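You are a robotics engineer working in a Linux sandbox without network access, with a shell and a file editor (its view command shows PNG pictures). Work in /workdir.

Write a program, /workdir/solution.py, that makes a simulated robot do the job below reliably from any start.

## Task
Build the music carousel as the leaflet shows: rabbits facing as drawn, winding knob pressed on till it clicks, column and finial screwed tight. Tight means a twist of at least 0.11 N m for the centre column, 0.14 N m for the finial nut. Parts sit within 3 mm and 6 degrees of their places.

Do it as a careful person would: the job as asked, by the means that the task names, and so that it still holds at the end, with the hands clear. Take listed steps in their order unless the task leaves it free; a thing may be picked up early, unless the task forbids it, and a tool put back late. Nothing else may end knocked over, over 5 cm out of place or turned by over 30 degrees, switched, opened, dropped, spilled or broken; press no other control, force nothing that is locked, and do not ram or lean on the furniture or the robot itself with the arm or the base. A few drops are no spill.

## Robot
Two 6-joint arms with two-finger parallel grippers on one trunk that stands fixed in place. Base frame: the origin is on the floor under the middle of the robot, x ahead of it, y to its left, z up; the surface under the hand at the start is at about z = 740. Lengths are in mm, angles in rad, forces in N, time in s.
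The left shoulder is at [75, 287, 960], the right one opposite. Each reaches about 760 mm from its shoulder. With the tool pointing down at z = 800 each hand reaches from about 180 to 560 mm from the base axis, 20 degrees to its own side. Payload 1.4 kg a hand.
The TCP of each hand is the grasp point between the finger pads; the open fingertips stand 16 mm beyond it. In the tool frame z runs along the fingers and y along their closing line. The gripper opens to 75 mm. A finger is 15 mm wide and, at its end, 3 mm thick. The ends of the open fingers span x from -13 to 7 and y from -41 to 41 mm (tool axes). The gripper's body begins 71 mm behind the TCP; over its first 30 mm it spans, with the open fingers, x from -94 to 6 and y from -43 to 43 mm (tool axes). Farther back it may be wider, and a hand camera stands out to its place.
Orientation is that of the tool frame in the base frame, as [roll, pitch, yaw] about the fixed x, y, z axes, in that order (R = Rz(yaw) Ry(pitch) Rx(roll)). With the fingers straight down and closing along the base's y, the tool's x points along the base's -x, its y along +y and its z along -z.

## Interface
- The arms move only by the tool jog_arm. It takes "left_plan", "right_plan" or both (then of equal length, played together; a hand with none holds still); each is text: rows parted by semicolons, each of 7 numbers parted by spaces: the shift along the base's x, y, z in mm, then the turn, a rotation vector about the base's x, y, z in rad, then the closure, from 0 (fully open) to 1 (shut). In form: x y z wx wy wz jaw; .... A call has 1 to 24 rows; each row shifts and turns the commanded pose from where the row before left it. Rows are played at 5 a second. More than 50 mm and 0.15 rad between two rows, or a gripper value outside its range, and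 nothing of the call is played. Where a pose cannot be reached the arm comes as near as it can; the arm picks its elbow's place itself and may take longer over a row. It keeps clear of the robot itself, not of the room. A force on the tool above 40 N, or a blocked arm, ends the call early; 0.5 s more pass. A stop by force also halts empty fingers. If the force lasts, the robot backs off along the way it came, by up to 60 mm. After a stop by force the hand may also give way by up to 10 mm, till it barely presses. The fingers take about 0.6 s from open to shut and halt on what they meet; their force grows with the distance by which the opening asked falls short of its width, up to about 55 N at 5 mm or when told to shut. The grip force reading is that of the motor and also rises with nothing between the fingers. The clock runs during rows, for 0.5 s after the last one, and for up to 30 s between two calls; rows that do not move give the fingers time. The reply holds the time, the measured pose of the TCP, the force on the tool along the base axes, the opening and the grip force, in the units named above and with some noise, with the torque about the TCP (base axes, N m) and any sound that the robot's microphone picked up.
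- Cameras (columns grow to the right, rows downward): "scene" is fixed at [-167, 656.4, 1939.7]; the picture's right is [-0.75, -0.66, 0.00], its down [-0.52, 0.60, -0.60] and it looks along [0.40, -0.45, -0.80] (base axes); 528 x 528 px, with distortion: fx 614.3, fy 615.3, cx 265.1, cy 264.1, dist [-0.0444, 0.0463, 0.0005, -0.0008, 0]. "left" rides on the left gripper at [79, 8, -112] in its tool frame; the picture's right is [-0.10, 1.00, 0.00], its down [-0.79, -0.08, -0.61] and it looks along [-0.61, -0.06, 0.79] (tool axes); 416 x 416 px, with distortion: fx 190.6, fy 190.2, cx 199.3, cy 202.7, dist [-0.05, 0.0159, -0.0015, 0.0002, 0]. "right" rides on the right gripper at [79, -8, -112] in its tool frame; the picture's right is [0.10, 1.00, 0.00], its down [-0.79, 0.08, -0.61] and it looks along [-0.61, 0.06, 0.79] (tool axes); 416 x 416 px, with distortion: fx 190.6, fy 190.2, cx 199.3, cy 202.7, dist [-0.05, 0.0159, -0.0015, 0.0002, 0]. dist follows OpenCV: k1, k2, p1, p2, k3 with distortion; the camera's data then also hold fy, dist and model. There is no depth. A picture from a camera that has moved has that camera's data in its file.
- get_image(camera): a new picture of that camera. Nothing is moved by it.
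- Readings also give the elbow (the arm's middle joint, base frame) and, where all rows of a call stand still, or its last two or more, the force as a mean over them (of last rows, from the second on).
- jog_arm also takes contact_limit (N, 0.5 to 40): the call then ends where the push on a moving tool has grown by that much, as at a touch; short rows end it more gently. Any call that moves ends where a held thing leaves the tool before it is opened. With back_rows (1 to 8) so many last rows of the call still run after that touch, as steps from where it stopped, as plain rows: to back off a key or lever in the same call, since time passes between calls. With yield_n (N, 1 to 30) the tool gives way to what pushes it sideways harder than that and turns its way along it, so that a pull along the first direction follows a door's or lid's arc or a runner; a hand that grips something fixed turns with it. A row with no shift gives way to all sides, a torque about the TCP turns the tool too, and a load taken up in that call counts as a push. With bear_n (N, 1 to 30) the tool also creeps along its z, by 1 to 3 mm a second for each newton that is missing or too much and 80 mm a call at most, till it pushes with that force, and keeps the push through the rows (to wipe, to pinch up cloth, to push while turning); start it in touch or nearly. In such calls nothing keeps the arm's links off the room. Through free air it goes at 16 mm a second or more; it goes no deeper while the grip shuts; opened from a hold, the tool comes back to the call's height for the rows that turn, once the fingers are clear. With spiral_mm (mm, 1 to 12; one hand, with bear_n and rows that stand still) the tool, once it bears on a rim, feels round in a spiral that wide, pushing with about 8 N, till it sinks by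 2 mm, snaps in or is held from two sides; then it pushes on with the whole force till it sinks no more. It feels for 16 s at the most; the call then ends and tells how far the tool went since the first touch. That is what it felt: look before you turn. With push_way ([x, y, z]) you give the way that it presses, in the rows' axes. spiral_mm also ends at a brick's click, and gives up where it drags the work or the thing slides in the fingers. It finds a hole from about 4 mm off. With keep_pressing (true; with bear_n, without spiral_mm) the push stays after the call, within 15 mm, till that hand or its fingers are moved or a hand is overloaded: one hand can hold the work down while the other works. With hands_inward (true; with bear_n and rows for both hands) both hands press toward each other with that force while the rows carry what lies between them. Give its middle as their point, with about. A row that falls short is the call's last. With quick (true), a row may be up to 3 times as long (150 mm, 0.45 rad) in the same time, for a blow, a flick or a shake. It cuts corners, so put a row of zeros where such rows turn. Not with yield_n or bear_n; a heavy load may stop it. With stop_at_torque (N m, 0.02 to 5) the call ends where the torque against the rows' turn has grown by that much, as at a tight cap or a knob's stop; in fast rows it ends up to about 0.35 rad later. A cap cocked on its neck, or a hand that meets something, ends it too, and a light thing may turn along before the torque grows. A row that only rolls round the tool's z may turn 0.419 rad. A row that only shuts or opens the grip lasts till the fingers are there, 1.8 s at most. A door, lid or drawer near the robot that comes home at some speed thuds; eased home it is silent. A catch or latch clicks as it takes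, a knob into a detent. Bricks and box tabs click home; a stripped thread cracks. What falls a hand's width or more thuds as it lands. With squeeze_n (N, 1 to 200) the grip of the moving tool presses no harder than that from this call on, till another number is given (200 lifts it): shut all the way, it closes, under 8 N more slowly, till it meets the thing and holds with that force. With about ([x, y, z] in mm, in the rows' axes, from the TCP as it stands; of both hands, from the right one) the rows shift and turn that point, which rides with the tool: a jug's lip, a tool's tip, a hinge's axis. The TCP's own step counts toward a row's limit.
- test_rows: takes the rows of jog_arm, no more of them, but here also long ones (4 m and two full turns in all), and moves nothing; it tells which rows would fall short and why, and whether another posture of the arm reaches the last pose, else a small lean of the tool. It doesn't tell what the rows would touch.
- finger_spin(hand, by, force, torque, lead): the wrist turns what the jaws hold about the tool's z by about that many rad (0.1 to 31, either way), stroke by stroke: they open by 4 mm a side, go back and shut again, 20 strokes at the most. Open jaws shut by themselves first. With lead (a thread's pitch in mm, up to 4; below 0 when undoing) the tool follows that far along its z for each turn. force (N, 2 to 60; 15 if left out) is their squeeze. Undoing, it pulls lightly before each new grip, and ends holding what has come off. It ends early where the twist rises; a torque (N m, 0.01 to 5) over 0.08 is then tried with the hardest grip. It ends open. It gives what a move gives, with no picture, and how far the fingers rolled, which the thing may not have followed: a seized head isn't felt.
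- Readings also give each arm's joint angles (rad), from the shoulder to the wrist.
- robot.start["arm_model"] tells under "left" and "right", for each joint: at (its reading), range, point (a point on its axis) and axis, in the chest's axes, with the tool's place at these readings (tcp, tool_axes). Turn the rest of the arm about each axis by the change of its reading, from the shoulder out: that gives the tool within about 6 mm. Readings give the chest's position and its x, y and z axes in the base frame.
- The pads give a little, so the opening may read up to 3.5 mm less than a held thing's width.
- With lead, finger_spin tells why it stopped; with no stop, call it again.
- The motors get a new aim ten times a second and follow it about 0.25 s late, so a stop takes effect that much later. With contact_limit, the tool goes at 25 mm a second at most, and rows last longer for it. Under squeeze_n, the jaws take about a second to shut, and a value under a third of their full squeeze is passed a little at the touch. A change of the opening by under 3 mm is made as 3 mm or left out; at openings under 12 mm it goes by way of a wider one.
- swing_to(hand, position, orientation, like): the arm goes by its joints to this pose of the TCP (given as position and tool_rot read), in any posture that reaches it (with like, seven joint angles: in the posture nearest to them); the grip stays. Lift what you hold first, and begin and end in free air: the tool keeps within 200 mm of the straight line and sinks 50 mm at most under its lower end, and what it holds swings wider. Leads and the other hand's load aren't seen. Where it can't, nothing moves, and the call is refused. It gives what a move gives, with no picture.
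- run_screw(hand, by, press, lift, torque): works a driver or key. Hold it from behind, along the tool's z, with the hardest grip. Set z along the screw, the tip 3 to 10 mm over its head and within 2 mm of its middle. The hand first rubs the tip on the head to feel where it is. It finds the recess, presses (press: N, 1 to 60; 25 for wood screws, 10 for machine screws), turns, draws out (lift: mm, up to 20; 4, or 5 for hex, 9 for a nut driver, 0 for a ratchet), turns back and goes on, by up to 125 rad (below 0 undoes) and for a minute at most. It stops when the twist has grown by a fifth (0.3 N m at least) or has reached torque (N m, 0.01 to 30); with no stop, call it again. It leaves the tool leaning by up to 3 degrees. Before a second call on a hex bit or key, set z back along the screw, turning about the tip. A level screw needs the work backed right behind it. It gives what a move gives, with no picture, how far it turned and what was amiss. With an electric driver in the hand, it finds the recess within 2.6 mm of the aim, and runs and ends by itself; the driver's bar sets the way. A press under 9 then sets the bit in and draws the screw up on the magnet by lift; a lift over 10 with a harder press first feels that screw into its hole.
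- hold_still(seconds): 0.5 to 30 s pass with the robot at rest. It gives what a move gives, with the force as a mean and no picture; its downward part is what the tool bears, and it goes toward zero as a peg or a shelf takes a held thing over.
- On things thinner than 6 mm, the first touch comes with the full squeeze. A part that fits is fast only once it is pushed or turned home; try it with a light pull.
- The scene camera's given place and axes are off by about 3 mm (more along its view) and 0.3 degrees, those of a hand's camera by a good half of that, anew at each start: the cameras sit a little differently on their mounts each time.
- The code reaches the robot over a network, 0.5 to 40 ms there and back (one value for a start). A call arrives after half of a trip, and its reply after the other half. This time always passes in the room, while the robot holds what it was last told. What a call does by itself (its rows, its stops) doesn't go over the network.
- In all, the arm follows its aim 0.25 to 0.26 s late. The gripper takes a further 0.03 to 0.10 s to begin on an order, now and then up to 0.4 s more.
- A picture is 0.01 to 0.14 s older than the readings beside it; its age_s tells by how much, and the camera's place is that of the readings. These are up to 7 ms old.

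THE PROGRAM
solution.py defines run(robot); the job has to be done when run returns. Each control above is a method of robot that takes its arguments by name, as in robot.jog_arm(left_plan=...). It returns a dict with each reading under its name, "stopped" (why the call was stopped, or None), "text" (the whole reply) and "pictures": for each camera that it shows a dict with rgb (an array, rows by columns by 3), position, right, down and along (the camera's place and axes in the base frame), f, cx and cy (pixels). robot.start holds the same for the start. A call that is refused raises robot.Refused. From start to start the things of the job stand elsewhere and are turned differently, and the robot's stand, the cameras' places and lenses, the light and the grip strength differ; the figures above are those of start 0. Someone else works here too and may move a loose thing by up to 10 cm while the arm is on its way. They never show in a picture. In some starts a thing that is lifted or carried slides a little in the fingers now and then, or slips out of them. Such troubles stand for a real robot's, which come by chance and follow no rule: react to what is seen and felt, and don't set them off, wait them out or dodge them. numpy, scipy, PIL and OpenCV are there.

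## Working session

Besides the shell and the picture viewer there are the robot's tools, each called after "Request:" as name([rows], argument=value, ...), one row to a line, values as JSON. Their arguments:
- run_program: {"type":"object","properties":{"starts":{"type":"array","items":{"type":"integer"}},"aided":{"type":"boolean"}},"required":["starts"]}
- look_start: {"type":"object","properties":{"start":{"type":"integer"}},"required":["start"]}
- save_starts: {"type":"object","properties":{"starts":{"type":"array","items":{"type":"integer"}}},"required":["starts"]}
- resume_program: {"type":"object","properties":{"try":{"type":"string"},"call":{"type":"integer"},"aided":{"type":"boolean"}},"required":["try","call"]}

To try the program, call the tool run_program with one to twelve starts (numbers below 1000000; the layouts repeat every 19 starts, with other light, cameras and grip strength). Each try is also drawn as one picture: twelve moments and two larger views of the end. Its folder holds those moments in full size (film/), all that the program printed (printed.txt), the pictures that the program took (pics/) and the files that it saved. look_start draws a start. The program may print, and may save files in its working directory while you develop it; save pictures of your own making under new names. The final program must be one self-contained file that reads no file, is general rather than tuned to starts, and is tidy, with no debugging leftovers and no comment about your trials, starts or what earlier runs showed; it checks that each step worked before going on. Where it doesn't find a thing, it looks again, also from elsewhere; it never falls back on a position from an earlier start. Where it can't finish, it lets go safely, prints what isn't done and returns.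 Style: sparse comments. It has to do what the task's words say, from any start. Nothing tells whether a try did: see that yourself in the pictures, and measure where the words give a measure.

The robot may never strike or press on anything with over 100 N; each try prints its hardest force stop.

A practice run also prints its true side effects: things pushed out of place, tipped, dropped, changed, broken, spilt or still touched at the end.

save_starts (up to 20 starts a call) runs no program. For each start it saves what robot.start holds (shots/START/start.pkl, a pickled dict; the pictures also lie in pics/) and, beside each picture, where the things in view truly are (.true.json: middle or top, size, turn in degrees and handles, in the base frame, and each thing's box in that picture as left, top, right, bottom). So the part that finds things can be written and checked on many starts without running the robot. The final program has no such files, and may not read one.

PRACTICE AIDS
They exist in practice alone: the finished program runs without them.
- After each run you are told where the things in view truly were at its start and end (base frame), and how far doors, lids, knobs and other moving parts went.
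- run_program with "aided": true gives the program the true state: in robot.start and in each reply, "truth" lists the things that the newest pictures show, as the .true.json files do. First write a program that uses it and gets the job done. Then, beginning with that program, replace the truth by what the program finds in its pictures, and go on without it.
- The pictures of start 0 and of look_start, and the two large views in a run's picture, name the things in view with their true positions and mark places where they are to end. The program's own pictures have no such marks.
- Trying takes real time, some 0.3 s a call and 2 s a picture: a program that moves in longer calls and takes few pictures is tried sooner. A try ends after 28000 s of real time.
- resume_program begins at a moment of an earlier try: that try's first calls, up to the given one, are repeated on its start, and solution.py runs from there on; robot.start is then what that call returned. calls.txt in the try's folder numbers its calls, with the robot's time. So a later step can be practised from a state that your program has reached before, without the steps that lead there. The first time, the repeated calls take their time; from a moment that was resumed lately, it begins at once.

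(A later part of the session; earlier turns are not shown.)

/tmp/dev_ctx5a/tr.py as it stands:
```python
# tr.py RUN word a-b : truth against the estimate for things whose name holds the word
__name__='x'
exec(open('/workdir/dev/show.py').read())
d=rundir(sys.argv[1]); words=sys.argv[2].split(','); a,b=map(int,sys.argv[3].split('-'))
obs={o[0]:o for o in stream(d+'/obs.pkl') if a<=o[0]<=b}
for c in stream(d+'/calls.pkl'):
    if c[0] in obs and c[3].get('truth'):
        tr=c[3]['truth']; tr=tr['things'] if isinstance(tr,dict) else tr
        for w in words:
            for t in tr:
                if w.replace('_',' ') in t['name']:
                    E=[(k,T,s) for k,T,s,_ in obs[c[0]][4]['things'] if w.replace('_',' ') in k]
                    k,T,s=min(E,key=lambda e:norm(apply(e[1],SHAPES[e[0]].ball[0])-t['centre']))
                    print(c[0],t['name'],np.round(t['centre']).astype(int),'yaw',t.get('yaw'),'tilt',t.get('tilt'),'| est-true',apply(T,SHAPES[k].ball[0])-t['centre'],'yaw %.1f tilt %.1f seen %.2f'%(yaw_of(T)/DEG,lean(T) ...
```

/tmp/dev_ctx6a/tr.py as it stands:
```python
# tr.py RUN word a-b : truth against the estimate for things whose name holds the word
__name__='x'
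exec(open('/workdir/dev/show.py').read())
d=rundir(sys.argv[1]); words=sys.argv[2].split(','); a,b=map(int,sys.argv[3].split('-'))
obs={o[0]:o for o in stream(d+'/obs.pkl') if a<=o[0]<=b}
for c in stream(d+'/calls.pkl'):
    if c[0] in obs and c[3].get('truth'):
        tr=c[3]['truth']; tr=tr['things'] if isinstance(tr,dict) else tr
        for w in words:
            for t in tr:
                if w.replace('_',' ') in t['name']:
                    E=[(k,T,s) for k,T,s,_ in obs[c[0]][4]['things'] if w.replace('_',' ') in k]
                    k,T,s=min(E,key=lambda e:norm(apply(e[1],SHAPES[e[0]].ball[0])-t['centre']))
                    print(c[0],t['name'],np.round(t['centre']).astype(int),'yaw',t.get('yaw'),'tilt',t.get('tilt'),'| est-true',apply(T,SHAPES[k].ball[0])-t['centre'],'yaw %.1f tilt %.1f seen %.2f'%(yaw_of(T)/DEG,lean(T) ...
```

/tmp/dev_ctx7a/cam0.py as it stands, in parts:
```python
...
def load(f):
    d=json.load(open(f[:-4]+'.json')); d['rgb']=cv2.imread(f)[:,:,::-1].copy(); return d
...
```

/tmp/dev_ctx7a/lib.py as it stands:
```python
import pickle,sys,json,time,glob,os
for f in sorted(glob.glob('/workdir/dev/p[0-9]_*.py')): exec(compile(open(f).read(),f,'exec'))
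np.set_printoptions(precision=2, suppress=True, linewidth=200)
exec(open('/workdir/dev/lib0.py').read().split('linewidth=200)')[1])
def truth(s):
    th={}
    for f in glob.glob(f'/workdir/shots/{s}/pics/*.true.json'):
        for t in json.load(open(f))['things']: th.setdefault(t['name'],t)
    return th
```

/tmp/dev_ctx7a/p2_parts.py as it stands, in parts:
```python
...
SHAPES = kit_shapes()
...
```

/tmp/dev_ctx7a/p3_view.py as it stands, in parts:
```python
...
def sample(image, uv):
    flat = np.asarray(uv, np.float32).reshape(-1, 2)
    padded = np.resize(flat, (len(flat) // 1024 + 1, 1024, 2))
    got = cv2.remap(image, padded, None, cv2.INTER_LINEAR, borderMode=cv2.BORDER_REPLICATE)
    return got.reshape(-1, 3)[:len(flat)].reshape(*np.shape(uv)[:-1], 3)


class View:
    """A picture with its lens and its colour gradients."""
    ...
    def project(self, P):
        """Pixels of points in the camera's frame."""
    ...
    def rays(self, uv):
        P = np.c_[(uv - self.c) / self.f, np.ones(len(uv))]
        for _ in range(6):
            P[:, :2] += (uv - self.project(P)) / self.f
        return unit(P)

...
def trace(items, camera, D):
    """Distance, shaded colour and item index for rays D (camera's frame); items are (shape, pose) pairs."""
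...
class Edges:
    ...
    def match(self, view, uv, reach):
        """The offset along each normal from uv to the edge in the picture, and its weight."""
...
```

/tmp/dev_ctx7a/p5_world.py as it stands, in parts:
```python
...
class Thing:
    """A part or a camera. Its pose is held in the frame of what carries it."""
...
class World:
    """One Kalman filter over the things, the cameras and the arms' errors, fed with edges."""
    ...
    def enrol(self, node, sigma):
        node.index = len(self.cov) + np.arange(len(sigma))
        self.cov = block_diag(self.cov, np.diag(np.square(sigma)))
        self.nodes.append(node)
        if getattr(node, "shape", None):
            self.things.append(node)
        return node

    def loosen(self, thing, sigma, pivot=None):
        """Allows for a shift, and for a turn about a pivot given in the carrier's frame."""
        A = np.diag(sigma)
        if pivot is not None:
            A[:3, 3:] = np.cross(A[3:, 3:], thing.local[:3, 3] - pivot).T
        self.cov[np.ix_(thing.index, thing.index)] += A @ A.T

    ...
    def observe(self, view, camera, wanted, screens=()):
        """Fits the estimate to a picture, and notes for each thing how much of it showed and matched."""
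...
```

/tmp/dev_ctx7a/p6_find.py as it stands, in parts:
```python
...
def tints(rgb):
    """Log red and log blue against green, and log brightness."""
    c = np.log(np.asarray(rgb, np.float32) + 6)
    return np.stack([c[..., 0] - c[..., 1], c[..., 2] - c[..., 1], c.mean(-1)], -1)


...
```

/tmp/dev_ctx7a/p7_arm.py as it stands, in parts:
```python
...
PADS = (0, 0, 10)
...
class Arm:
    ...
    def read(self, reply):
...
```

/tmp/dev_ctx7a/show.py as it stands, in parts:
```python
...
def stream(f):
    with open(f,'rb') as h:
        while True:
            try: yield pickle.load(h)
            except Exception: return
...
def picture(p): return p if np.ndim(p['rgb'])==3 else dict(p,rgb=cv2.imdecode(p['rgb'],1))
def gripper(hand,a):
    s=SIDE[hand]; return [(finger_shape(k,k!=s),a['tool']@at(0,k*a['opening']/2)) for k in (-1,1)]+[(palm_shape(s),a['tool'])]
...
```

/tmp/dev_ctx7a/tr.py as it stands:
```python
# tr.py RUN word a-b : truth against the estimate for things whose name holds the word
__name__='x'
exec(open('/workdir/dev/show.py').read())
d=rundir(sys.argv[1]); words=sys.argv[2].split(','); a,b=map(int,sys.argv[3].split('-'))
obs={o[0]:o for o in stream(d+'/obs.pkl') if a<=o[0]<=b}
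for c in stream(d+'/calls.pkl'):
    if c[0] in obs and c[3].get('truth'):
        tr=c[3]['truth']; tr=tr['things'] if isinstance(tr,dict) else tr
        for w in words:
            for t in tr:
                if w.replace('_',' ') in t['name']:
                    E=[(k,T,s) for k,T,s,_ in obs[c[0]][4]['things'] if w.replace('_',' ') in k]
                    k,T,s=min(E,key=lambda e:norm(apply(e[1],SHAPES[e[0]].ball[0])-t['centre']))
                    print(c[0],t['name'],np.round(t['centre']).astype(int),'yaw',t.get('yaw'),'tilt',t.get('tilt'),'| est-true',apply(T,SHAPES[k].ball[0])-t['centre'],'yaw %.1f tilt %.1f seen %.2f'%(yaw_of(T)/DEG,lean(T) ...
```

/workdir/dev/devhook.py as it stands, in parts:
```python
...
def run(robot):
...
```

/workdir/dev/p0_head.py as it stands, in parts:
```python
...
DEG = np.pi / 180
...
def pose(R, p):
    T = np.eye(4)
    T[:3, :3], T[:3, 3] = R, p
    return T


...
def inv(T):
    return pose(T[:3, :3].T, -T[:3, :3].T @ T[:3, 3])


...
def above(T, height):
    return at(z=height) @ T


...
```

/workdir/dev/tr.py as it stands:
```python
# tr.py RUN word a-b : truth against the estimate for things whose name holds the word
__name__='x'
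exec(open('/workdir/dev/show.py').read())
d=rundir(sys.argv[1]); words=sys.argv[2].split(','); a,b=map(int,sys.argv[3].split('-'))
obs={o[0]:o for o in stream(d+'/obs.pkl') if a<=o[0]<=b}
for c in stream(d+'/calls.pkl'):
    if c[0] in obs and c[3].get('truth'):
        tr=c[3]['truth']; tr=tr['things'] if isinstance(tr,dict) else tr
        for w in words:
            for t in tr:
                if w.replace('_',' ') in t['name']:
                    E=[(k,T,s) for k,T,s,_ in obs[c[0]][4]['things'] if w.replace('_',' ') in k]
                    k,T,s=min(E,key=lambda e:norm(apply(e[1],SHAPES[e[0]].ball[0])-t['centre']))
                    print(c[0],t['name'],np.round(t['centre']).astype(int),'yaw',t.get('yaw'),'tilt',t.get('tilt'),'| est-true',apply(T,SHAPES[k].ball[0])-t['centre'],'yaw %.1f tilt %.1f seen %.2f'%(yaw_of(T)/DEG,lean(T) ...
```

```bash
cd /workdir && f(){ dev/L 029_start$1 | awk -v a=$2 -v b=$3 -F'[][ ]' '($2>=a && $2<=b)' | cut -c1-150; echo; }; f 37 512 526; f 38 538 551; f 42 538 551; f 53 438 451; f 36 563 578
```

```text
[513 781s] align [0.47 0.35 1.38]
[515 783s] grip 6.8 7.2 [ 0.17 -0.06 -0.29  0.42 -0.3   0.07] 0.92
[517 785s] held 0.92 48.59 [-0.54  0.16 -0.24 -0.11 -0.94  0.04] 6.8
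[520 793s]   stays pole 13.86 26.19 40.12 [-9.3  -0.06 -0.17  0.14 -8.39  0.33]
[520 793s] held 0.3 46.4 [-0.81  0.18 -0.22 -0.14 -1.13  0.05] 6.8
[522 795s]   moved pole 5.83 21.28 38.65 [-9.6  -0.41  0.01  0.2  -8.79 -1.24]
[522 795s] align [-6.79 -7.2  -0.51]
[526 800s] align [-0.49 -0.96  2.38]

[538 821s] align [ 1.52 -0.2   2.55]
[540 822s] align [ 0.86 -0.32  0.98]
[542 824s] grip 6.6 7.2 [-1.24 -0.26 -0.12  0.36 -0.08  0.05] 0.86
[544 826s] held 0.9 49.01 [-1.67 -0.05 -0.11  0.03 -0.46  0.  ] 6.6
[547 833s]   moved pole 10.84 33.08 37.83 [-13.29   0.23   5.33   0.01 -13.16   1.37]
[547 833s] held 0.87 37.83 [-15.2    0.21   5.23   0.04 -13.79   1.37] 6.6
[551 838s] align [-1.43 -2.06  2.59]

[538 830s] seen pole 0.94 45.91 0.57
[541 834s] align [-0.03  0.31 -0.08]
[543 836s] grip 6.7 7.2 [-0.3   0.05 -0.25 -0.11  0.15 -0.06] 0.8
[545 838s] held 0.87 43.91 [-0.83 -0.01 -0.31 -0.   -0.32  0.  ] 6.7
[547 843s]   moved pole 9.2 20.29 28.57 [-8.16  0.97 -8.09 -0.93 -6.52 -2.43]
[547 843s] held 0.71 28.57 [-9.09  0.96 -8.41 -0.94 -6.88 -2.42] 6.7
[551 848s] align [-2.4   0.85 -1.52]

[439 720s] grip 6.9 7.2 [-1.32 -0.27 -0.61  0.31 -0.24 -0.06] 0.78
[441 722s] held 0.91 42.11 [-1.94  0.07 -0.66 -0.08 -0.76  0.  ] 6.9
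[443 726s] held 0.69 40.59 [-2.19  0.16 -0.68 -0.16 -0.91 -0.02] 6.9
[447 730s]   moved pole 8.54 26.0 30.37 [-10.39   0.48  -2.1   -0.42  -9.78  -0.33]
[447 730s] align [-9.47 -6.2   0.52]
[451 736s] align [-1.11 -0.44 -0.49]

[564 879s] seen pole 0.92 44.81 0.6
[569 884s] align [ 0.21 -1.03  0.37]
[571 886s] grip 6.7 7.2 [-0.57 -0.43  0.14  0.71  0.19 -0.17] 0.82
[573 888s] held 0.88 43.43 [-1.06 -0.2   0.11  0.21 -0.25 -0.  ] 6.7
[575 893s]   moved pole 8.96 22.55 31.27 [-7.17  1.29 -6.96 -1.13 -5.78 -2.6 ]
[575 893s] held 0.72 31.27 [-8.31  1.09 -6.84 -0.92 -6.1  -2.6 ] 6.7
[578 897s] align [-1.08  0.65 -2.44]
```

```bash
cd /workdir && cat > dev/ms.py <<'EOF'
# ms.py scale cols crop RUN:n,n RUN:n ... : show.py over several runs
import sys,subprocess,cv2,numpy as np
ims=[]
for a in sys.argv[4:]:
    r,ns=a.split(':')
    for n in ns.split(','):
        subprocess.run(['python','/workdir/dev/show.py',r,sys.argv[1],'1',sys.argv[3],n],stdout=subprocess.DEVNULL); ims.append(cv2.imread('/workdir/v/a.png'))
c=int(sys.argv[2]); ims+=[np.zeros_like(ims[0])]*(-len(ims)%c)
cv2.imwrite('/workdir/v/a.png',np.vstack([np.hstack(ims[i:i+c]) for i in range(0,len(ims),c)]))
EOF
RAW=1 python dev/ms.py 1.9 4 1 029_start37:517,520,522 029_start38:547 029_start42:547 029_start53:443,447 029_start36:575
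```

```text
(no output)
```

View /workdir/v/a.png

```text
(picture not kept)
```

```bash
cd /workdir && sed -n 1,136p dev/p3_view.py
```

```text
# ---------------------------------------------------------------- pictures

OPPONENT = np.array([[1 / 3, 1 / 3, 1 / 3], [1.5, -1.5, 0], [0.7, 0.7, -1.4]])
UNKNOWN = -2


def sample(image, uv):
    flat = np.asarray(uv, np.float32).reshape(-1, 2)
    padded = np.resize(flat, (len(flat) // 1024 + 1, 1024, 2))
    got = cv2.remap(image, padded, None, cv2.INTER_LINEAR, borderMode=cv2.BORDER_REPLICATE)
    return got.reshape(-1, 3)[:len(flat)].reshape(*np.shape(uv)[:-1], 3)


class View:
    """A picture with its lens and its colour gradients."""

    def __init__(self, picture, smooth=0.7):
        self.rgb = np.asarray(picture["rgb"], np.float32)
        self.size = np.array(self.rgb.shape[1::-1])
        self.f = np.array([picture["f"], picture.get("fy", picture["f"])])
        self.c = np.array([picture["cx"], picture["cy"]])
        self.dist = np.array(picture.get("dist", np.zeros(5)), float)
        u, _, vt = np.linalg.svd(np.array([picture[k] for k in ("right", "down", "along")], float).T)
        self.given = pose(u @ vt, picture["position"])
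        self.mean = cv2.GaussianBlur(self.rgb, (0, 0), 2.5) + 14
        self.fine, self.wide = self.gradients(smooth), self.gradients(1.6)

    def gradients(self, sigma):
        soft = cv2.GaussianBlur(self.rgb, (0, 0), sigma)
        return [cv2.Scharr(soft, cv2.CV_32F, dx, 1 - dx, scale=1 / 32) for dx in (1, 0)]

    def project(self, P):
        """Pixels of points in the camera's frame."""
        x, y = np.moveaxis(np.clip(P[..., :2] / np.maximum(P[..., 2:], 1e-3), -1.8, 1.8), -1, 0)
        k1, k2, p1, p2, k3 = self.dist
        r2 = x * x + y * y
        s = 1 + r2 * (k1 + r2 * (k2 + r2 * k3))
        return self.c + self.f * np.stack([x * s + 2 * p1 * x * y + p2 * (r2 + 2 * x * x),
                                           y * s + 2 * p2 * x * y + p1 * (r2 + 2 * y * y)], -1)

    def rays(self, uv):
        P = np.c_[(uv - self.c) / self.f, np.ones(len(uv))]
        for _ in range(6):
            P[:, :2] += (uv - self.project(P)) / self.f
        return unit(P)

    def inside(self, uv, margin=4):
        return np.all((uv > margin) & (uv < self.size - 1 - margin), -1)

    def across(self, gradients, uv, e):
        """How well the colour step at uv, across each edge of e, agrees with the expected one."""
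        g = sample(gradients[0], uv) * e.normal[:, :1] + sample(gradients[1], uv) * e.normal[:, 1:]
        return (g / sample(self.mean, e.uv if gradients is self.fine else uv)) @ OPPONENT.T


def trace(items, camera, D):
    """Distance, shaded colour and item index for rays D (camera's frame); items are (shape, pose) pairs."""
    eye, D = camera[:3, 3], D @ camera[:3, :3].T
    far = np.where(D[:, 2] < -0.02, (TABLE - eye[2]) / np.minimum(D[:, 2], -0.02), 1e5)
    colour, up = np.tile(np.array(PINE, float), (len(D), 1)), np.ones(len(D))
    who = np.full(len(D), -1)
    for k, (shape, T) in enumerate(items):
        middle, radius = shape.ball
        o = apply(T, middle) - eye
        i = np.nonzero(o @ o - np.maximum(D @ o, 0) ** 2 < radius ** 2)[0]
        if len(i):
            t, N, C = shape.cast(apply(inv(T), eye), D[i] @ T[:3, :3])
            near = t < far[i] + 0.01
            i = i[near]
            far[i], colour[i], up[i], who[i] = t[near], C[near], N[near] @ T[2, :3], k
    return far, colour * (0.66 + 0.34 * up[:, None]), who


class Edges:
    """The edge points of the wanted items that a camera should see, with the colour step across each."""

    def __init__(self, view, camera, items, wanted, spacing=2.5):
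        parts = []
        for k in wanted:
            shape, T = items[k]
            eye = apply(inv(T), camera[:3, 3])
            step = spacing * max(norm(eye - shape.ball[0]), 100) / view.f[0]
            P, tangent = shape.edges(eye, step)
            C = inv(camera) @ T
            parts.append(np.c_[np.full(len(P), k), np.arange(len(P)), np.full(len(P), step), P, apply(C, P),
                               apply(C, P + 0.1 * tangent)])
        A = np.vstack(parts)
        A = A[(A[:, 8] > 20) & view.inside(view.project(A[:, 6:9]))]
        uv = view.project(A[:, 6:9])
        along = view.project(A[:, 9:12]) - uv
        distance = np.linalg.norm(A[:, 6:9], axis=1)
        normal = unit(along)[:, ::-1] * [1, -1]
        offsets = np.array([0.25, 1.0, -1.0, 3.0, -3.0, -0.25])[:, None, None]
        far, colour, who = trace(items, camera, view.rays((uv + offsets * normal).reshape(-1, 2)))
        far, colour, who = far.reshape(6, -1), colour.reshape(6, -1, 3), who.reshape(6, -1)
        step = (colour[1] - colour[2]) / ((colour[1] + colour[2]) / 2 + 14) @ OPPONENT.T
        size = np.linalg.norm(step, axis=1)
        own = who == A[:, 0]
        covered = ((far < distance - 4) & ~own & (who >= 0)).any(0)
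        keep = (np.maximum(far[0], far[5]) > distance - 1) & ~covered & (size > 0.15) & (own[1] | own[2])
        keep &= np.linalg.norm(along, axis=1) > 0.03 * view.f[0] / distance
        rival = sum(np.linalg.norm((colour[a] - colour[b]) / (colour[a] + 14) @ OPPONENT.T, axis=1)
                    for a, b in ((1, 3), (2, 4)))
        self.item, self.index, self.step = A[keep, 0].astype(int), A[keep, 1].astype(int), A[keep, 2]
        self.point, self.uv, self.normal = A[keep, 3:6], uv[keep], normal[keep]
        self.way, self.size = unit(step[keep]), size[keep]
        self.trust = (np.minimum(size / 0.6, 1) / (1 + 1.5 * rival / np.maximum(size, 0.1)))[keep]

    def subset(self, chosen):
        few = copy(self)
        few.__dict__ = {name: value[chosen] for name, value in vars(self).items()}
        return few

    def agreement(self, g):
        along = (g * self.way).sum(-1)
        return along - 0.4 * np.sqrt(np.maximum((g * g).sum(-1) - along ** 2, 0))

    def score(self, view, uv):
        """From 0 to 1 for each point: whether its edge shows at uv."""
        s = self.agreement(view.across(view.wide, uv, self))
        return np.clip(s / (0.03 + 0.09 * self.size), -0.3, 1) * view.inside(uv, 1)

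    def match(self, view, uv, reach):
        """The offset along each normal from uv to the edge in the picture, and its weight."""
        d = np.arange(-reach - 0.5, reach + 0.6, 0.5)
        g = view.across(view.fine, uv + d[:, None, None] * self.normal, self)
        s, a = self.agreement(g), (g * self.way).sum(-1)
        peak = (a[1:-1] >= a[:-2]) & (a[1:-1] > a[2:])
        merit = peak * np.maximum(s[1:-1], 0) * np.exp(-0.7 * (d[1:-1, None] / reach) ** 2)
        k, i = merit.argmax(0) + 1, np.arange(len(uv))
        curve = np.minimum(a[k - 1, i] - 2 * a[k, i] + a[k + 1, i], -1e-9)
        offset = d[k] + np.clip(0.25 * (a[k - 1, i] - a[k + 1, i]) / curve, -0.3, 0.3)
        strength = np.clip((s[k, i] - 0.012) / (0.02 + 0.08 * self.size), 0, 1)
        return offset, self.trust * strength * (merit[k - 1, i] > 0)
```

```bash
cd /workdir && f(){ dev/L 029_start$1 | awk -v a=$2 -v b=$3 -F'[][ ]' '($2>=a && $2<=b)' | grep -v "align\|poor" | cut -c1-140; echo; }; f 30 176 220; python dev/tr.py 029_start30 tree 178-195 | cut -c1-140 | awk '!/ 813\]/'; f 45 352 392; python dev/tr.py 029_start45 rabbit 356-380 | cut -c1-140 | grep -v "\[4[67]. *-3[29]" | grep -v "\[32"
```

```text
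[183 261s] grip 23.6 22.6 [-0.15 -1.79 -1.42 -0.11  0.17  0.36] 0.34
[185 262s]   stays tree 14.73 18.82 31.63 [-3.55  0.31  1.53 -1.59 -6.78  3.15]
[185 262s] held 0.39 37.74 [-0.89 -0.02 -1.87 -0.31  0.22  0.37] 23.6
[187 266s] held 0.41 38.36 [-1.2   0.09 -2.04 -0.49  0.21  0.53] 23.6
[198 279s] entered [-0.27  0.15  9.06] level 8
[199 283s] jiggled [ 1.09 -1.06  9.9 ]
[200 283s] down [ 2.   -0.11 10.04] 0.53 (array([ 0.1 ,  0.05, -0.04]), 0.94)
[212 297s] entered [ 3.2  -2.27  9.15] level 8
[213 301s] jiggled [ 3.53 -2.15  9.18]
[214 301s] down [ 3.8 -2.4  9.1] 0.79 (array([ 0.11,  0.05, -0.08]), 0.93)
[218 308s] entered [ 1.21 -1.8   8.04] level 8
[219 311s] jiggled [ 1.57 -1.55  8.39]
[220 311s] down [ 2.04 -1.14  8.37] 0.67 (array([ 0.11,  0.04, -0.1 ]), 0.9)

181 little tree [335  62 814] yaw -113.0 tilt 0 | est-true [13.34 -1.95 -1.21] yaw -112.9 tilt 0.5 seen 0.00
181 little tree [568 198 770] yaw -100.0 tilt 13 | est-true [  5.21 -22.28  -0.36] yaw -100.0 tilt 0.0 seen 0.02
183 little tree [335  62 814] yaw -113.0 tilt 0 | est-true [13.36 -1.95 -1.21] yaw -112.9 tilt 0.5 seen 0.00
183 little tree [566 193 770] yaw -102.0 tilt 13 | est-true [  7.44 -15.48  -0.36] yaw -100.0 tilt 0.1 seen 0.34
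185 little tree [335  62 814] yaw -113.0 tilt 0 | est-true [13.39 -1.97 -1.21] yaw -112.9 tilt 0.5 seen 0.00
185 little tree [560 176 786] yaw -103.0 tilt 10 | est-true [  8.48 -10.6    2.33] yaw -101.0 tilt 2.8 seen 0.39
187 little tree [335  62 814] yaw -113.0 tilt 0 | est-true [13.44 -1.9  -1.2 ] yaw -113.0 tilt 0.3 seen 0.82
187 little tree [371  39 845] yaw -145.0 tilt 12 | est-true [13.16 -1.14  0.44] yaw -143.2 tilt 1.6 seen 0.41
191 little tree [372  44 822] yaw -145.0 tilt 12 | est-true [13.39 -1.18  0.35] yaw -143.1 tilt 0.4 seen 0.51
195 little tree [374  45 824] yaw -145.0 tilt 13 | est-true [13.23 -2.34  0.2 ] yaw -142.9 tilt 0.5 seen 0.55
[354 555s] placed rabbit [-0.22  0.5   1.25 -0.59  0.34  0.21] 0.78 66.7 0.61
[354 555s] ==== step 11 mount rabbit real 988
[354 555s] way rabbit 4.35 right [21.   0.2  0.7  1.6  0.8  0.4  1.7] [20.7  0.7  0.4  1.9  0.5  0.1  0.4]
[357 567s] seen rabbit 0.85 121.65 0.86
[364 575s] grip 9.4 10 [-0.56  0.11  0.06 -0.16 -0.59  0.61] 0.48
[366 577s] held 0.5 110.85 [-0.76  0.05  0.1  -0.14 -0.96 -0.1 ] 9.4
[369 586s]   stays rabbit 25.73 62.27 114.56 [ 0.29 -0.    5.94 -0.03 -1.43 -0.16]
[369 586s] held 0.28 92.53 [-0.82 -0.05 -0.03 -0.05 -0.95 -0.16] 9.0
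[372 589s]   stays rabbit 26.83 41.66 87.57 [ 2.44  0.15  6.88 -0.29  1.85  0.97]
[373 593s] entered [-0.3   0.65  4.02] level 7
[374 596s] jiggled [0.5  0.44 3.71]
[375 596s]   stays rabbit 21.27 44.39 81.11 [-0.17  0.2   7.71 -0.2  -1.38  1.55]
[375 596s] down [ 0.41 -0.04  5.15] 0.23 (array([-0.56,  2.66,  1.62]), 0.63)
[380 602s]   stays rabbit 29.93 51.02 96.43 [ 1.01  0.22  7.59 -0.29 -1.07  1.81]
[383 605s]   stays rabbit 35.55 44.12 80.13 [ 0.77  0.34  8.96 -0.43 -0.71  2.5 ]
[384 608s] entered [ 1.07 -0.43  5.75] level 7
[385 612s] jiggled [ 1.93 -0.7   5.73]
[386 612s]   stays rabbit 37.84 51.54 91.29 [ 0.79  0.35  8.08 -0.33 -1.47  2.52]
[386 612s] down [ 1.4  -0.56  7.17] 0.37 (array([-0.85,  2.48,  2.  ]), 0.65)
[389 615s]   stays rabbit 34.26 44.75 83.78 [ 1.14  0.43  8.1  -0.52 -0.93  3.51]
[390 619s] entered [ 1.88 -0.26  5.86] level 7
[391 622s] jiggled [ 2.68 -1.76  5.74]
[392 622s]   stays rabbit 38.96 45.87 91.4 [ 1.3   0.34  7.98 -0.36 -0.92  2.67]
[392 622s] down [ 1.75 -0.7   7.54] 0.39 (array([-0.67,  2.61,  2.73]), 0.64)

357 wooden rabbit [330 -25 829] yaw -75.0 tilt 0 | est-true [-4.36  0.    0.05] yaw -73.5 tilt 0.7 seen 0.00
357 wooden rabbit [ 468 -261  768] yaw -88.0 tilt 0 | est-true [-2.87  1.86 -0.42] yaw -87.5 tilt 0.1 seen 0.85
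357 wooden rabbit [ 471 -326  768] yaw -88.0 tilt 0 | est-true [-2.31  1.31 -0.44] yaw -87.1 tilt 0.1 seen 0.77
357 wooden rabbit [ 474 -391  768] yaw -88.0 tilt 0 | est-true [-2.23  1.29 -0.46] yaw -87.5 tilt 0.1 seen 0.91
362 wooden rabbit [330 -25 829] yaw -75.0 tilt 0 | est-true [-4.33  0.05  0.06] yaw -73.5 tilt 0.8 seen 0.00
362 wooden rabbit [ 468 -261  768] yaw -88.0 tilt 0 | est-true [-2.8   1.76 -0.42] yaw -87.4 tilt 0.1 seen 0.63
362 wooden rabbit [ 471 -326  768] yaw -88.0 tilt 0 | est-true [-2.27  1.36 -0.44] yaw -87.2 tilt 0.1 seen 0.39
362 wooden rabbit [ 474 -391  768] yaw -88.0 tilt 0 | est-true [-2.17  1.36 -0.46] yaw -87.5 tilt 0.1 seen 0.72
364 wooden rabbit [330 -25 829] yaw -75.0 tilt 0 | est-true [-4.32  0.07  0.06] yaw -73.5 tilt 0.8 seen 0.00
364 wooden rabbit [ 469 -261  769] yaw -88.0 tilt 0 | est-true [-3.24  1.53 -1.42] yaw -87.7 tilt 0.1 seen 0.48
364 wooden rabbit [ 471 -326  768] yaw -88.0 tilt 0 | est-true [-2.24  1.39 -0.44] yaw -87.1 tilt 0.1 seen 0.42
364 wooden rabbit [ 474 -391  768] yaw -88.0 tilt 0 | est-true [-2.14  1.38 -0.46] yaw -87.5 tilt 0.1 seen 0.73
366 wooden rabbit [330 -25 829] yaw -75.0 tilt 0 | est-true [-4.32  0.1   0.06] yaw -73.5 tilt 0.8 seen 0.00
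366 wooden rabbit [ 471 -260  790] yaw -88.0 tilt 0 | est-true [-3.07  0.84 -0.88] yaw -87.0 tilt 0.4 seen 0.50
366 wooden rabbit [ 471 -326  768] yaw -88.0 tilt 0 | est-true [-2.22  1.42 -0.44] yaw -87.1 tilt 0.1 seen 0.23
366 wooden rabbit [ 474 -391  768] yaw -88.0 tilt 0 | est-true [-2.11  1.41 -0.46] yaw -87.5 tilt 0.1 seen 0.82
369 wooden rabbit [330 -25 829] yaw -75.0 tilt 0 | est-true [-4.97 -0.28  0.21] yaw -73.7 tilt 1.0 seen 0.69
369 wooden rabbit [375 -54 854] yaw 15.0 tilt 5 | est-true [-4.12 -0.39  4.3 ] yaw 15.8 tilt 4.7 seen 0.28
369 wooden rabbit [ 471 -326  768] yaw -88.0 tilt 0 | est-true [-2.19  1.42 -0.44] yaw -87.1 tilt 0.1 seen 0.00
369 wooden rabbit [ 474 -391  768] yaw -88.0 tilt 0 | est-true [-2.08  1.41 -0.45] yaw -87.5 tilt 0.1 seen 0.00
372 wooden rabbit [330 -25 829] yaw -74.0 tilt 0 | est-true [-5.25 -0.26  0.21] yaw -73.5 tilt 1.2 seen 0.70
372 wooden rabbit [373 -52 835] yaw 15.0 tilt 5 | est-true [-4.06  0.48  4.06] yaw 16.3 tilt 4.0 seen 0.30
372 wooden rabbit [ 471 -326  768] yaw -88.0 tilt 0 | est-true [-2.19  1.42 -0.44] yaw -87.1 tilt 0.1 seen 0.00
372 wooden rabbit [ 474 -391  768] yaw -88.0 tilt 0 | est-true [-2.09  1.41 -0.45] yaw -87.5 tilt 0.1 seen 0.00
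375 wooden rabbit [330 -26 830] yaw -74.0 tilt 3 | est-true [-4.78 -0.28 -0.26] yaw -72.9 tilt 3.8 seen 0.70
375 wooden rabbit [374 -51 828] yaw 15.0 tilt 4 | est-true [-4.36 -0.07  4.39] yaw 16.4 tilt 3.7 seen 0.23
375 wooden rabbit [ 471 -326  768] yaw -88.0 tilt 0 | est-true [-2.18  1.43 -0.44] yaw -87.1 tilt 0.1 seen 0.00
375 wooden rabbit [ 474 -391  768] yaw -88.0 tilt 0 | est-true [-2.07  1.42 -0.45] yaw -87.5 tilt 0.1 seen 0.00
380 wooden rabbit [330 -25 829] yaw -74.0 tilt 0 | est-true [-5.64 -0.04  0.42] yaw -72.9 tilt 1.4 seen 0.73
380 wooden rabbit [375 -53 833] yaw 16.0 tilt 7 | est-true [-4.58  0.1   6.28] yaw 17.5 tilt 6.5 seen 0.28
380 wooden rabbit [ 471 -326  768] yaw -88.0 tilt 0 | est-true [-2.17  1.43 -0.44] yaw -87.1 tilt 0.1 seen 0.00
380 wooden rabbit [ 474 -391  768] yaw -88.0 tilt 0 | est-true [-2.06  1.41 -0.45] yaw -87.5 tilt 0.1 seen 0.00
```

```bash
cd /workdir && grep -h "  moved\|  stays" runs/029_*/log.txt | awk '{k=$4; if(k=="small"||k=="large")k="gear"; c[$3" "k]++} END{for(i in c)print i,c[i]}' | sort; grep "  moved" runs/029_*/log.txt | cut -c10-150 | grep -v "case\|tray" | head -40
```

```text
moved base 2
moved case 3
moved finial 1
moved pole 12
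moved tree 1
stays canopy 4
stays case 14
stays gear 2
stays knob 2
stays pole 89
stays rabbit 60
stays tree 1
start30/log.txt:[168 247s]   moved tree 0.67 30.0 38.8 [12.83 -4.78  0.   -0.    0.   -0.  ]
start35/log.txt:[530 791s]   moved pole 15.23 31.64 45.1 [ 1.    1.61 -0.29 -0.48  0.89  4.49]
start36/log.txt:[575 893s]   moved pole 8.96 22.55 31.27 [-7.17  1.29 -6.96 -1.13 -5.78 -2.6 ]
start36/log.txt:[630 963s]   moved pole 2.28 10.56 16.91 [-0.27  0.27  6.99 -0.11 -1.49 -1.04]
start36/log.txt:[646 982s]   moved pole 4.94 14.34 24.15 [ 7.85  0.41  2.2   0.04  7.37 -1.68]
start36/log.txt:[693 1048s]   moved pole 0.57 28.74 33.91 [-9.02 -2.46 -1.04  1.8  -7.7   4.82]
start37/log.txt:[522 795s]   moved pole 5.83 21.28 38.65 [-9.6  -0.41  0.01  0.2  -8.79 -1.24]
start38/log.txt:[547 833s]   moved pole 10.84 33.08 37.83 [-13.29   0.23   5.33   0.01 -13.16   1.37]
start42/log.txt:[547 843s]   moved pole 9.2 20.29 28.57 [-8.16  0.97 -8.09 -0.93 -6.52 -2.43]
start42/log.txt:[623 938s]   moved pole 0.39 16.38 24.59 [ 4.15  1.47  7.89 -0.15  2.86 -4.57]
start45/log.txt:[944 1460s]   moved pole 9.02 19.04 26.31 [-6.5  -0.65 -6.03  0.48 -4.7  -1.4 ]
start45/log.txt:[1164 1794s]   moved finial 12.95 40.05 56.89 [ 1.47  0.09  8.03 -0.09 -2.93  0.17]
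start53/log.txt:[447 730s]   moved pole 8.54 26.0 30.37 [-10.39   0.48  -2.1   -0.42  -9.78  -0.33]
start53/log.txt:[517 885s]   moved pole 0.81 8.08 19.35 [ 0.05  8.8  -0.48 -2.11  1.15  1.12]
```

```bash
cd /workdir && cat > dev/hh.py <<'EOF'
# hh.py : gather pictures with a held part (first looks of each carry) into /tmp/held.pkl
__name__='x'
exec(open('/workdir/dev/show.py').read())
import re
out=[]
for d in sorted(glob.glob('/workdir/runs/%s*'%sys.argv[1])):
    obs={}
    for o in stream(d+'/obs.pkl'): obs.setdefault(o[0],o)
    k=0; ref=0
    for c in stream(d+'/calls.pkl'):
        if c[0] not in obs or obs[c[0]][1]=='scene' or c[1]!='get_image': continue
        _,hand,before,cam,st,dt=obs[c[0]]; a=st['arms'][hand]
        if a['held'] is None: k=0; last=st; continue
        if k==0: ref=last['things'][a['held']][2]
        k+=1
        if k<=4 and st['things'][a['held']][0]!='case': out.append(dict(run=d.split('_')[-1],n=c[0],k=k,hand=hand,cam=cam,st=st,pic=c[3]['pictures'][hand],ref=ref))
pickle.dump(out,open('/tmp/held.pkl','wb')); print(len(out))
EOF
python dev/hh.py 029
cat > dev/hr.py <<'EOF'
# hr.py kind... : refit of the held part along z after an injected error
__name__='x'
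exec(open('/workdir/dev/show.py').read())
def log(*a): pass
from multiprocessing import Pool
H=pickle.load(open('/tmp/held.pkl','rb'))
def setup(h,dz):
    a=h['st']['arms'][h['hand']]; w=World(); tool=Thing('tool',None,a['tool'])
    for i,(k,T,_,_) in enumerate(h['st']['things']):
        if i==a['held']: part=w.enrol(Thing(k,tool,inv(a['tool'])@above(T,dz)),np.array([.3,.15,.3,.3*DEG,.5*DEG,.7*DEG]))
        else: w.things.append(Thing(k,None,T))
    return w,part,View(picture(h['pic'])),Thing('camera',None,h['cam']),[Thing('finger',None,T,s) for s,T in gripper(h['hand'],a)]
def kind(h): return h['st']['things'][h['st']['arms'][h['hand']]['held']][0]
def one(h):
    r=[]
    for dz in (0,6):
        w,part,v,cam,scr=setup(h,dz); z0=part.pose()[2,3]-dz
        w.observe(v,cam,[part],scr); s0,n0=part.seen,part.shown
        w.loosen(part,np.array([0.5,0.1,4.5,0,1*DEG,1*DEG]),PADS); w.observe(v,cam,[part],scr)
        r+=[s0,part.seen,part.seen*part.shown/max(s0*n0,1),part.pose()[2,3]-z0]
    return r
if __name__=='x' and len(sys.argv)>1:
    for kd in sys.argv[1:]:
        for k in (1,2,3):
            S=[h for h in H if kind(h).endswith(kd) and h['k']==k][:36]; R=np.array([one(h) for h in S]); ref=np.array([h['ref'] for h in S])
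            print(kd,k,len(S),'ref %.2f seen %.2f | none: off>2 %d gain max %.2f | slid: seen %.2f ok %d gain q10 %.2f q50 %.2f'%(ref.mean(),R[:,0].mean(),(np.abs(R[:,3])>2).sum(),R[:,2].max(),R[:,4].mean(),(np.abs(R[:,7])<2).sum(),*np.percentile(R[:,6],[10,50])))
EOF
time python dev/hr.py pole rabbit tree finial knob gear deck movement turntable column canopy
```

```text
868
pole 1 36 ref 0.90 seen 0.92 | none: off>2 1 gain max 1.39 | slid: seen 0.83 ok 7 gain q10 0.98 q50 1.02
pole 2 36 ref 0.89 seen 0.62 | none: off>2 20 gain max 2.26 | slid: seen 0.60 ok 4 gain q10 0.96 q50 1.05
pole 3 36 ref 0.89 seen 0.58 | none: off>2 12 gain max 2.56 | slid: seen 0.52 ok 6 gain q10 0.98 q50 1.08
rabbit 1 36 ref 0.68 seen 0.73 | none: off>2 1 gain max 1.09 | slid: seen 0.64 ok 8 gain q10 1.00 q50 1.15
rabbit 2 36 ref 0.68 seen 0.65 | none: off>2 7 gain max 2.41 | slid: seen 0.55 ok 6 gain q10 0.97 q50 1.23
rabbit 3 36 ref 0.68 seen 0.61 | none: off>2 7 gain max 1.57 | slid: seen 0.52 ok 4 gain q10 0.98 q50 1.15
tree 1 24 ref 0.66 seen 0.81 | none: off>2 0 gain max 1.12 | slid: seen 0.14 ok 21 gain q10 4.44 q50 5.51
tree 2 24 ref 0.66 seen 0.87 | none: off>2 0 gain max 1.08 | slid: seen 0.14 ok 23 gain q10 4.22 q50 6.59
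tree 3 24 ref 0.66 seen 0.70 | none: off>2 0 gain max 1.07 | slid: seen 0.06 ok 24 gain q10 5.32 q50 11.50
finial 1 10 ref 0.86 seen 0.72 | none: off>2 1 gain max 2.83 | slid: seen 0.01 ok 9 gain q10 19.77 q50 34.36
finial 2 9 ref 0.86 seen 0.77 | none: off>2 0 gain max 1.05 | slid: seen 0.03 ok 9 gain q10 15.17 q50 21.77
finial 3 9 ref 0.86 seen 0.73 | none: off>2 0 gain max 1.09 | slid: seen 0.03 ok 9 gain q10 10.84 q50 21.30
knob 1 15 ref 0.85 seen 0.79 | none: off>2 0 gain max 1.12 | slid: seen 0.11 ok 11 gain q10 2.41 q50 22.40
knob 2 15 ref 0.85 seen 0.67 | none: off>2 0 gain max 1.18 | slid: seen 0.08 ok 12 gain q10 2.40 q50 11.90
knob 3 14 ref 0.86 seen 0.65 | none: off>2 0 gain max 1.06 | slid: seen 0.06 ok 12 gain q10 4.76 q50 10.08
gear 1 24 ref 0.69 seen 0.66 | none: off>2 0 gain max 1.27 | slid: seen 0.32 ok 18 gain q10 1.71 q50 2.13
gear 2 24 ref 0.69 seen 0.58 | none: off>2 7 gain max 1.43 | slid: seen 0.31 ok 12 gain q10 1.63 q50 2.03
gear 3 24 ref 0.69 seen 0.58 | none: off>2 1 gain max 1.25 | slid: seen 0.31 ok 14 gain q10 1.59 q50 1.93
deck 1 14 ref 0.87 seen 0.86 | none: off>2 0 gain max 1.00 | slid: seen 0.29 ok 14 gain q10 2.19 q50 2.50
deck 2 12 ref 0.86 seen 0.88 | none: off>2 0 gain max 1.00 | slid: seen 0.28 ok 12 gain q10 2.28 q50 2.91
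deck 3 12 ref 0.86 seen 0.88 | none: off>2 0 gain max 1.00 | slid: seen 0.30 ok 12 gain q10 1.37 q50 2.73
movement 1 12 ref 0.65 seen 0.61 | none: off>2 0 gain max 1.03 | slid: seen 0.48 ok 10 gain q10 1.16 q50 1.28
movement 2 12 ref 0.65 seen 0.65 | none: off>2 0 gain max 1.06 | slid: seen 0.48 ok 8 gain q10 1.24 q50 1.32
movement 3 12 ref 0.65 seen 0.72 | none: off>2 0 gain max 1.02 | slid: seen 0.49 ok 11 gain q10 1.30 q50 1.40
turntable 1 11 ref 0.71 seen 0.67 | none: off>2 0 gain max 1.03 | slid: seen 0.19 ok 11 gain q10 2.35 q50 3.98
turntable 2 11 ref 0.71 seen 0.64 | none: off>2 0 gain max 1.04 | slid: seen 0.18 ok 11 gain q10 3.03 q50 3.66
turntable 3 11 ref 0.71 seen 0.63 | none: off>2 0 gain max 1.00 | slid: seen 0.16 ok 11 gain q10 3.52 q50 3.92
column 1 11 ref 0.75 seen 0.80 | none: off>2 0 gain max 1.02 | slid: seen 0.63 ok 1 gain q10 1.11 q50 1.16
column 2 11 ref 0.75 seen 0.65 | none: off>2 0 gain max 1.04 | slid: seen 0.54 ok 2 gain q10 0.99 q50 1.05
column 3 11 ref 0.75 seen 0.61 | none: off>2 0 gain max 1.04 | slid: seen 0.51 ok 2 gain q10 1.00 q50 1.03
canopy 1 7 ref 0.77 seen 0.63 | none: off>2 0 gain max 1.01 | slid: seen 0.17 ok 7 gain q10 3.21 q50 3.58
canopy 2 7 ref 0.77 seen 0.49 | none: off>2 1 gain max 5.51 | slid: seen 0.14 ok 6 gain q10 2.02 q50 4.58
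canopy 3 7 ref 0.77 seen 0.50 | none: off>2 1 gain max 5.92 | slid: seen 0.12 ok 6 gain q10 2.71 q50 5.21
real	2m54.970s
user	2m53.303s
sys	0m2.064s
```

```bash
cd /workdir && cat > dev/op.py <<'EOF'
# op.py RUN : changes of the opening while a part is carried
__name__='x'
exec(open('/workdir/dev/show.py').read())
import re,collections
for d in sorted(glob.glob('/workdir/runs/%s*'%sys.argv[1])):
    L=open(d+'/log.txt').read().splitlines(); eps=[]; cur=None
    for l in L:
        m=re.match(r'\[(\d+) \d+s\] (\w+) ?(\w*)',l)
        if not m: continue
        if m[2]=='way': kind,hand=m[3],'left' if ' left ' in l else 'right'
        if m[2]=='grip' and 'kind' in dir(): cur=[kind,hand,int(m[1])]
        if m[2] in('entered','TROUBLE') and cur: eps.append(cur+[int(m[1]),m[2]]); cur=None
    C={c[0]:(c[3],c[2]) for c in stream(d+'/calls.pkl') if c[1]=='jog_arm'}
    for kind,hand,a,b,end in eps:
        o=[(n,C[n][0][hand+'_opening']) for n in range(a-1,b+(end!='entered')) if n in C]
        v=[x for _,x in o]
        if max(v)-min(v)>0.15: print(d.split('_')[-1],kind,end,*['%d:%.1f'%x for i,x in enumerate(o) if i==0 or x[1]!=o[i-1][1]])
    print('   ',d.split('_')[-1],len(eps))
EOF
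python dev/op.py 029; python dev/op.py 025
```

```text
start30 small entered 93:14.8 104:14.4 105:14.1
start30 tree entered 182:23.6 194:23.2
start30 rabbit TROUBLE 441:9.1 445:0.0
    start30 11
start33 small entered 84:14.7 90:14.5
start33 deck TROUBLE 108:25.1 112:20.2
start33 deck TROUBLE 128:25.1 132:0.0
    start33 21
    start35 20
start36 pole TROUBLE 464:6.9 468:0.0
    start36 21
    start37 16
start38 rabbit entered 401:9.4 405:9.1
    start38 16
    start41 10
    start42 17
start43 small entered 96:14.7 104:14.5
    start43 19
start45 rabbit entered 363:9.4 367:9.0
start45 pole TROUBLE 702:6.8 706:0.0
start45 finial TROUBLE 1161:20.9 1163:20.5 1165:0.0
    start45 29
start46 rabbit entered 403:9.4 407:9.2
start46 rabbit entered 430:9.4 435:9.2
    start46 21
    start53 21
    start10 0
    start13 0
    start15 0
    start2 0
    start20 0
    start4 0
    start6 0
    start9 0
```

```bash
cd /workdir && cat > dev/ht.py <<'EOF'
# ht.py kind... : template test for slides
__name__='x'
exec(open('/workdir/dev/show.py').read())
H=pickle.load(open('/tmp/held.pkl','rb'))
def held(h): a=h['st']['arms'][h['hand']]; return h['st']['things'][a['held']],a
UV=np.stack(np.meshgrid(np.arange(60,356),np.arange(20,300)),-1).astype(float)
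def silhouette(h,v,T):
    (k,_,_,_),a=held(h); rays=v.rays(UV.reshape(-1,2))
    far,_,who=trace([(SHAPES[k],T)]+gripper(h['hand'],a),h['cam'],rays)
    return rays*far[:,None],(who==0).reshape(UV.shape[:2]).astype(np.uint8),(who>0).reshape(UV.shape[:2])
def imprint(h):
    v=View(picture(h['pic'])); P,m,_=silhouette(h,v,held(h)[0][1]); m=cv2.erode(m,np.ones((3,3))).ravel()>0
    return P[m],tints(sample(v.rgb,UV.reshape(-1,2)[m]))
def slid(h,v,s):
    T=held(h)[0][1]; _,m0,g=silhouette(h,v,T); P,m1,_=silhouette(h,v,above(T,-s)); way=-h['cam'][2,:3]
    src=v.project(P-s*way); im=v.rgb.copy(); sub=im[20:300,60:356]
    gone=(cv2.dilate(m0,np.ones((3,3)))>0)&~g
    sub[:]=cv2.inpaint(sub.astype(np.uint8),gone.astype(np.uint8),2,cv2.INPAINT_TELEA)
    k=(cv2.dilate(m1,np.ones((2,2)))>0)&(m1>0); sub[k]=sample(v.rgb,src).reshape(*k.shape,3)[k]; return im
S=np.arange(-3,14,0.5)
def curve(im,v,P,t,way):
    d=tints(sample(im,v.project(P+S[:,None,None]*way)))-t; d-=np.median(d,1,keepdims=True)
    return np.minimum(((d/[0.14,0.25,0.45])**2).sum(-1),4).mean(1)
for kd in sys.argv[1:]:
    R=[]
    for h in H:
        if not held(h)[0][0].endswith(kd): continue
        if h['k']==1: P,t=imprint(h); continue
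        if h['k']>3 or len(R)>=60: continue
        v=View(picture(h['pic'])); way=-h['cam'][2,:3]; r=[]
        for im in (v.rgb,slid(h,v,5.5)):
            c=curve(im,v,P,t,way); r+=[S[c.argmin()],(c[6]+0.03)/(c.min()+0.03)]
        R.append(r)
        if abs(r[0])>2 and r[1]>1.15: print('   ',h['run'],h['n'],np.round(r,2))
    R=np.array(R); print(kd,len(R),len(P),'none: off>2 %d, ratio max %.2f | slid: ok %d ratio q10 %.2f q50 %.2f'%((np.abs(R[:,0])>2).sum(),(R[:,1]*(np.abs(R[:,0])>2)).max(),(np.abs(R[:,2]-5.5)<2).sum(),*np.percentile(R[:,3],[10,50])))
EOF
time python dev/ht.py pole rabbit column gear movement finial knob canopy
```

```text
    start35 496 [2.5  1.36 8.   2.22]
    start35 498 [4.   1.33 9.5  1.91]
    start35 524 [ 5.    1.27 10.5   1.71]
    start36 489 [2.5  1.3  7.5  2.18]
    start36 493 [3.   1.25 8.5  1.62]
pole 60 274 none: off>2 16, ratio max 1.36 | slid: ok 41 ratio q10 1.30 q50 1.62
    start33 456 [2.5  3.11 8.   7.12]
rabbit 60 562 none: off>2 1, ratio max 3.11 | slid: ok 58 ratio q10 2.00 q50 3.97
    start30 311 [3.   2.01 8.5  3.77]
    start30 315 [2.5  1.99 8.5  3.81]
column 22 1766 none: off>2 2, ratio max 2.01 | slid: ok 20 ratio q10 3.31 q50 3.79
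gear 48 1416 none: off>2 0, ratio max 0.00 | slid: ok 48 ratio q10 1.70 q50 2.39
movement 24 1517 none: off>2 0, ratio max 0.00 | slid: ok 21 ratio q10 1.44 q50 1.63
finial 18 596 none: off>2 2, ratio max 1.11 | slid: ok 17 ratio q10 1.52 q50 1.63
knob 29 726 none: off>2 3, ratio max 1.13 | slid: ok 24 ratio q10 1.15 q50 1.47
    start46 592 [ 5.5   5.29 11.    4.36]
    start46 595 [ 5.5   5.8  11.    4.26]
canopy 14 13128 none: off>2 2, ratio max 5.80 | slid: ok 12 ratio q10 3.50 q50 4.48
real	0m53.892s
user	1m44.786s
sys	0m0.762s
```

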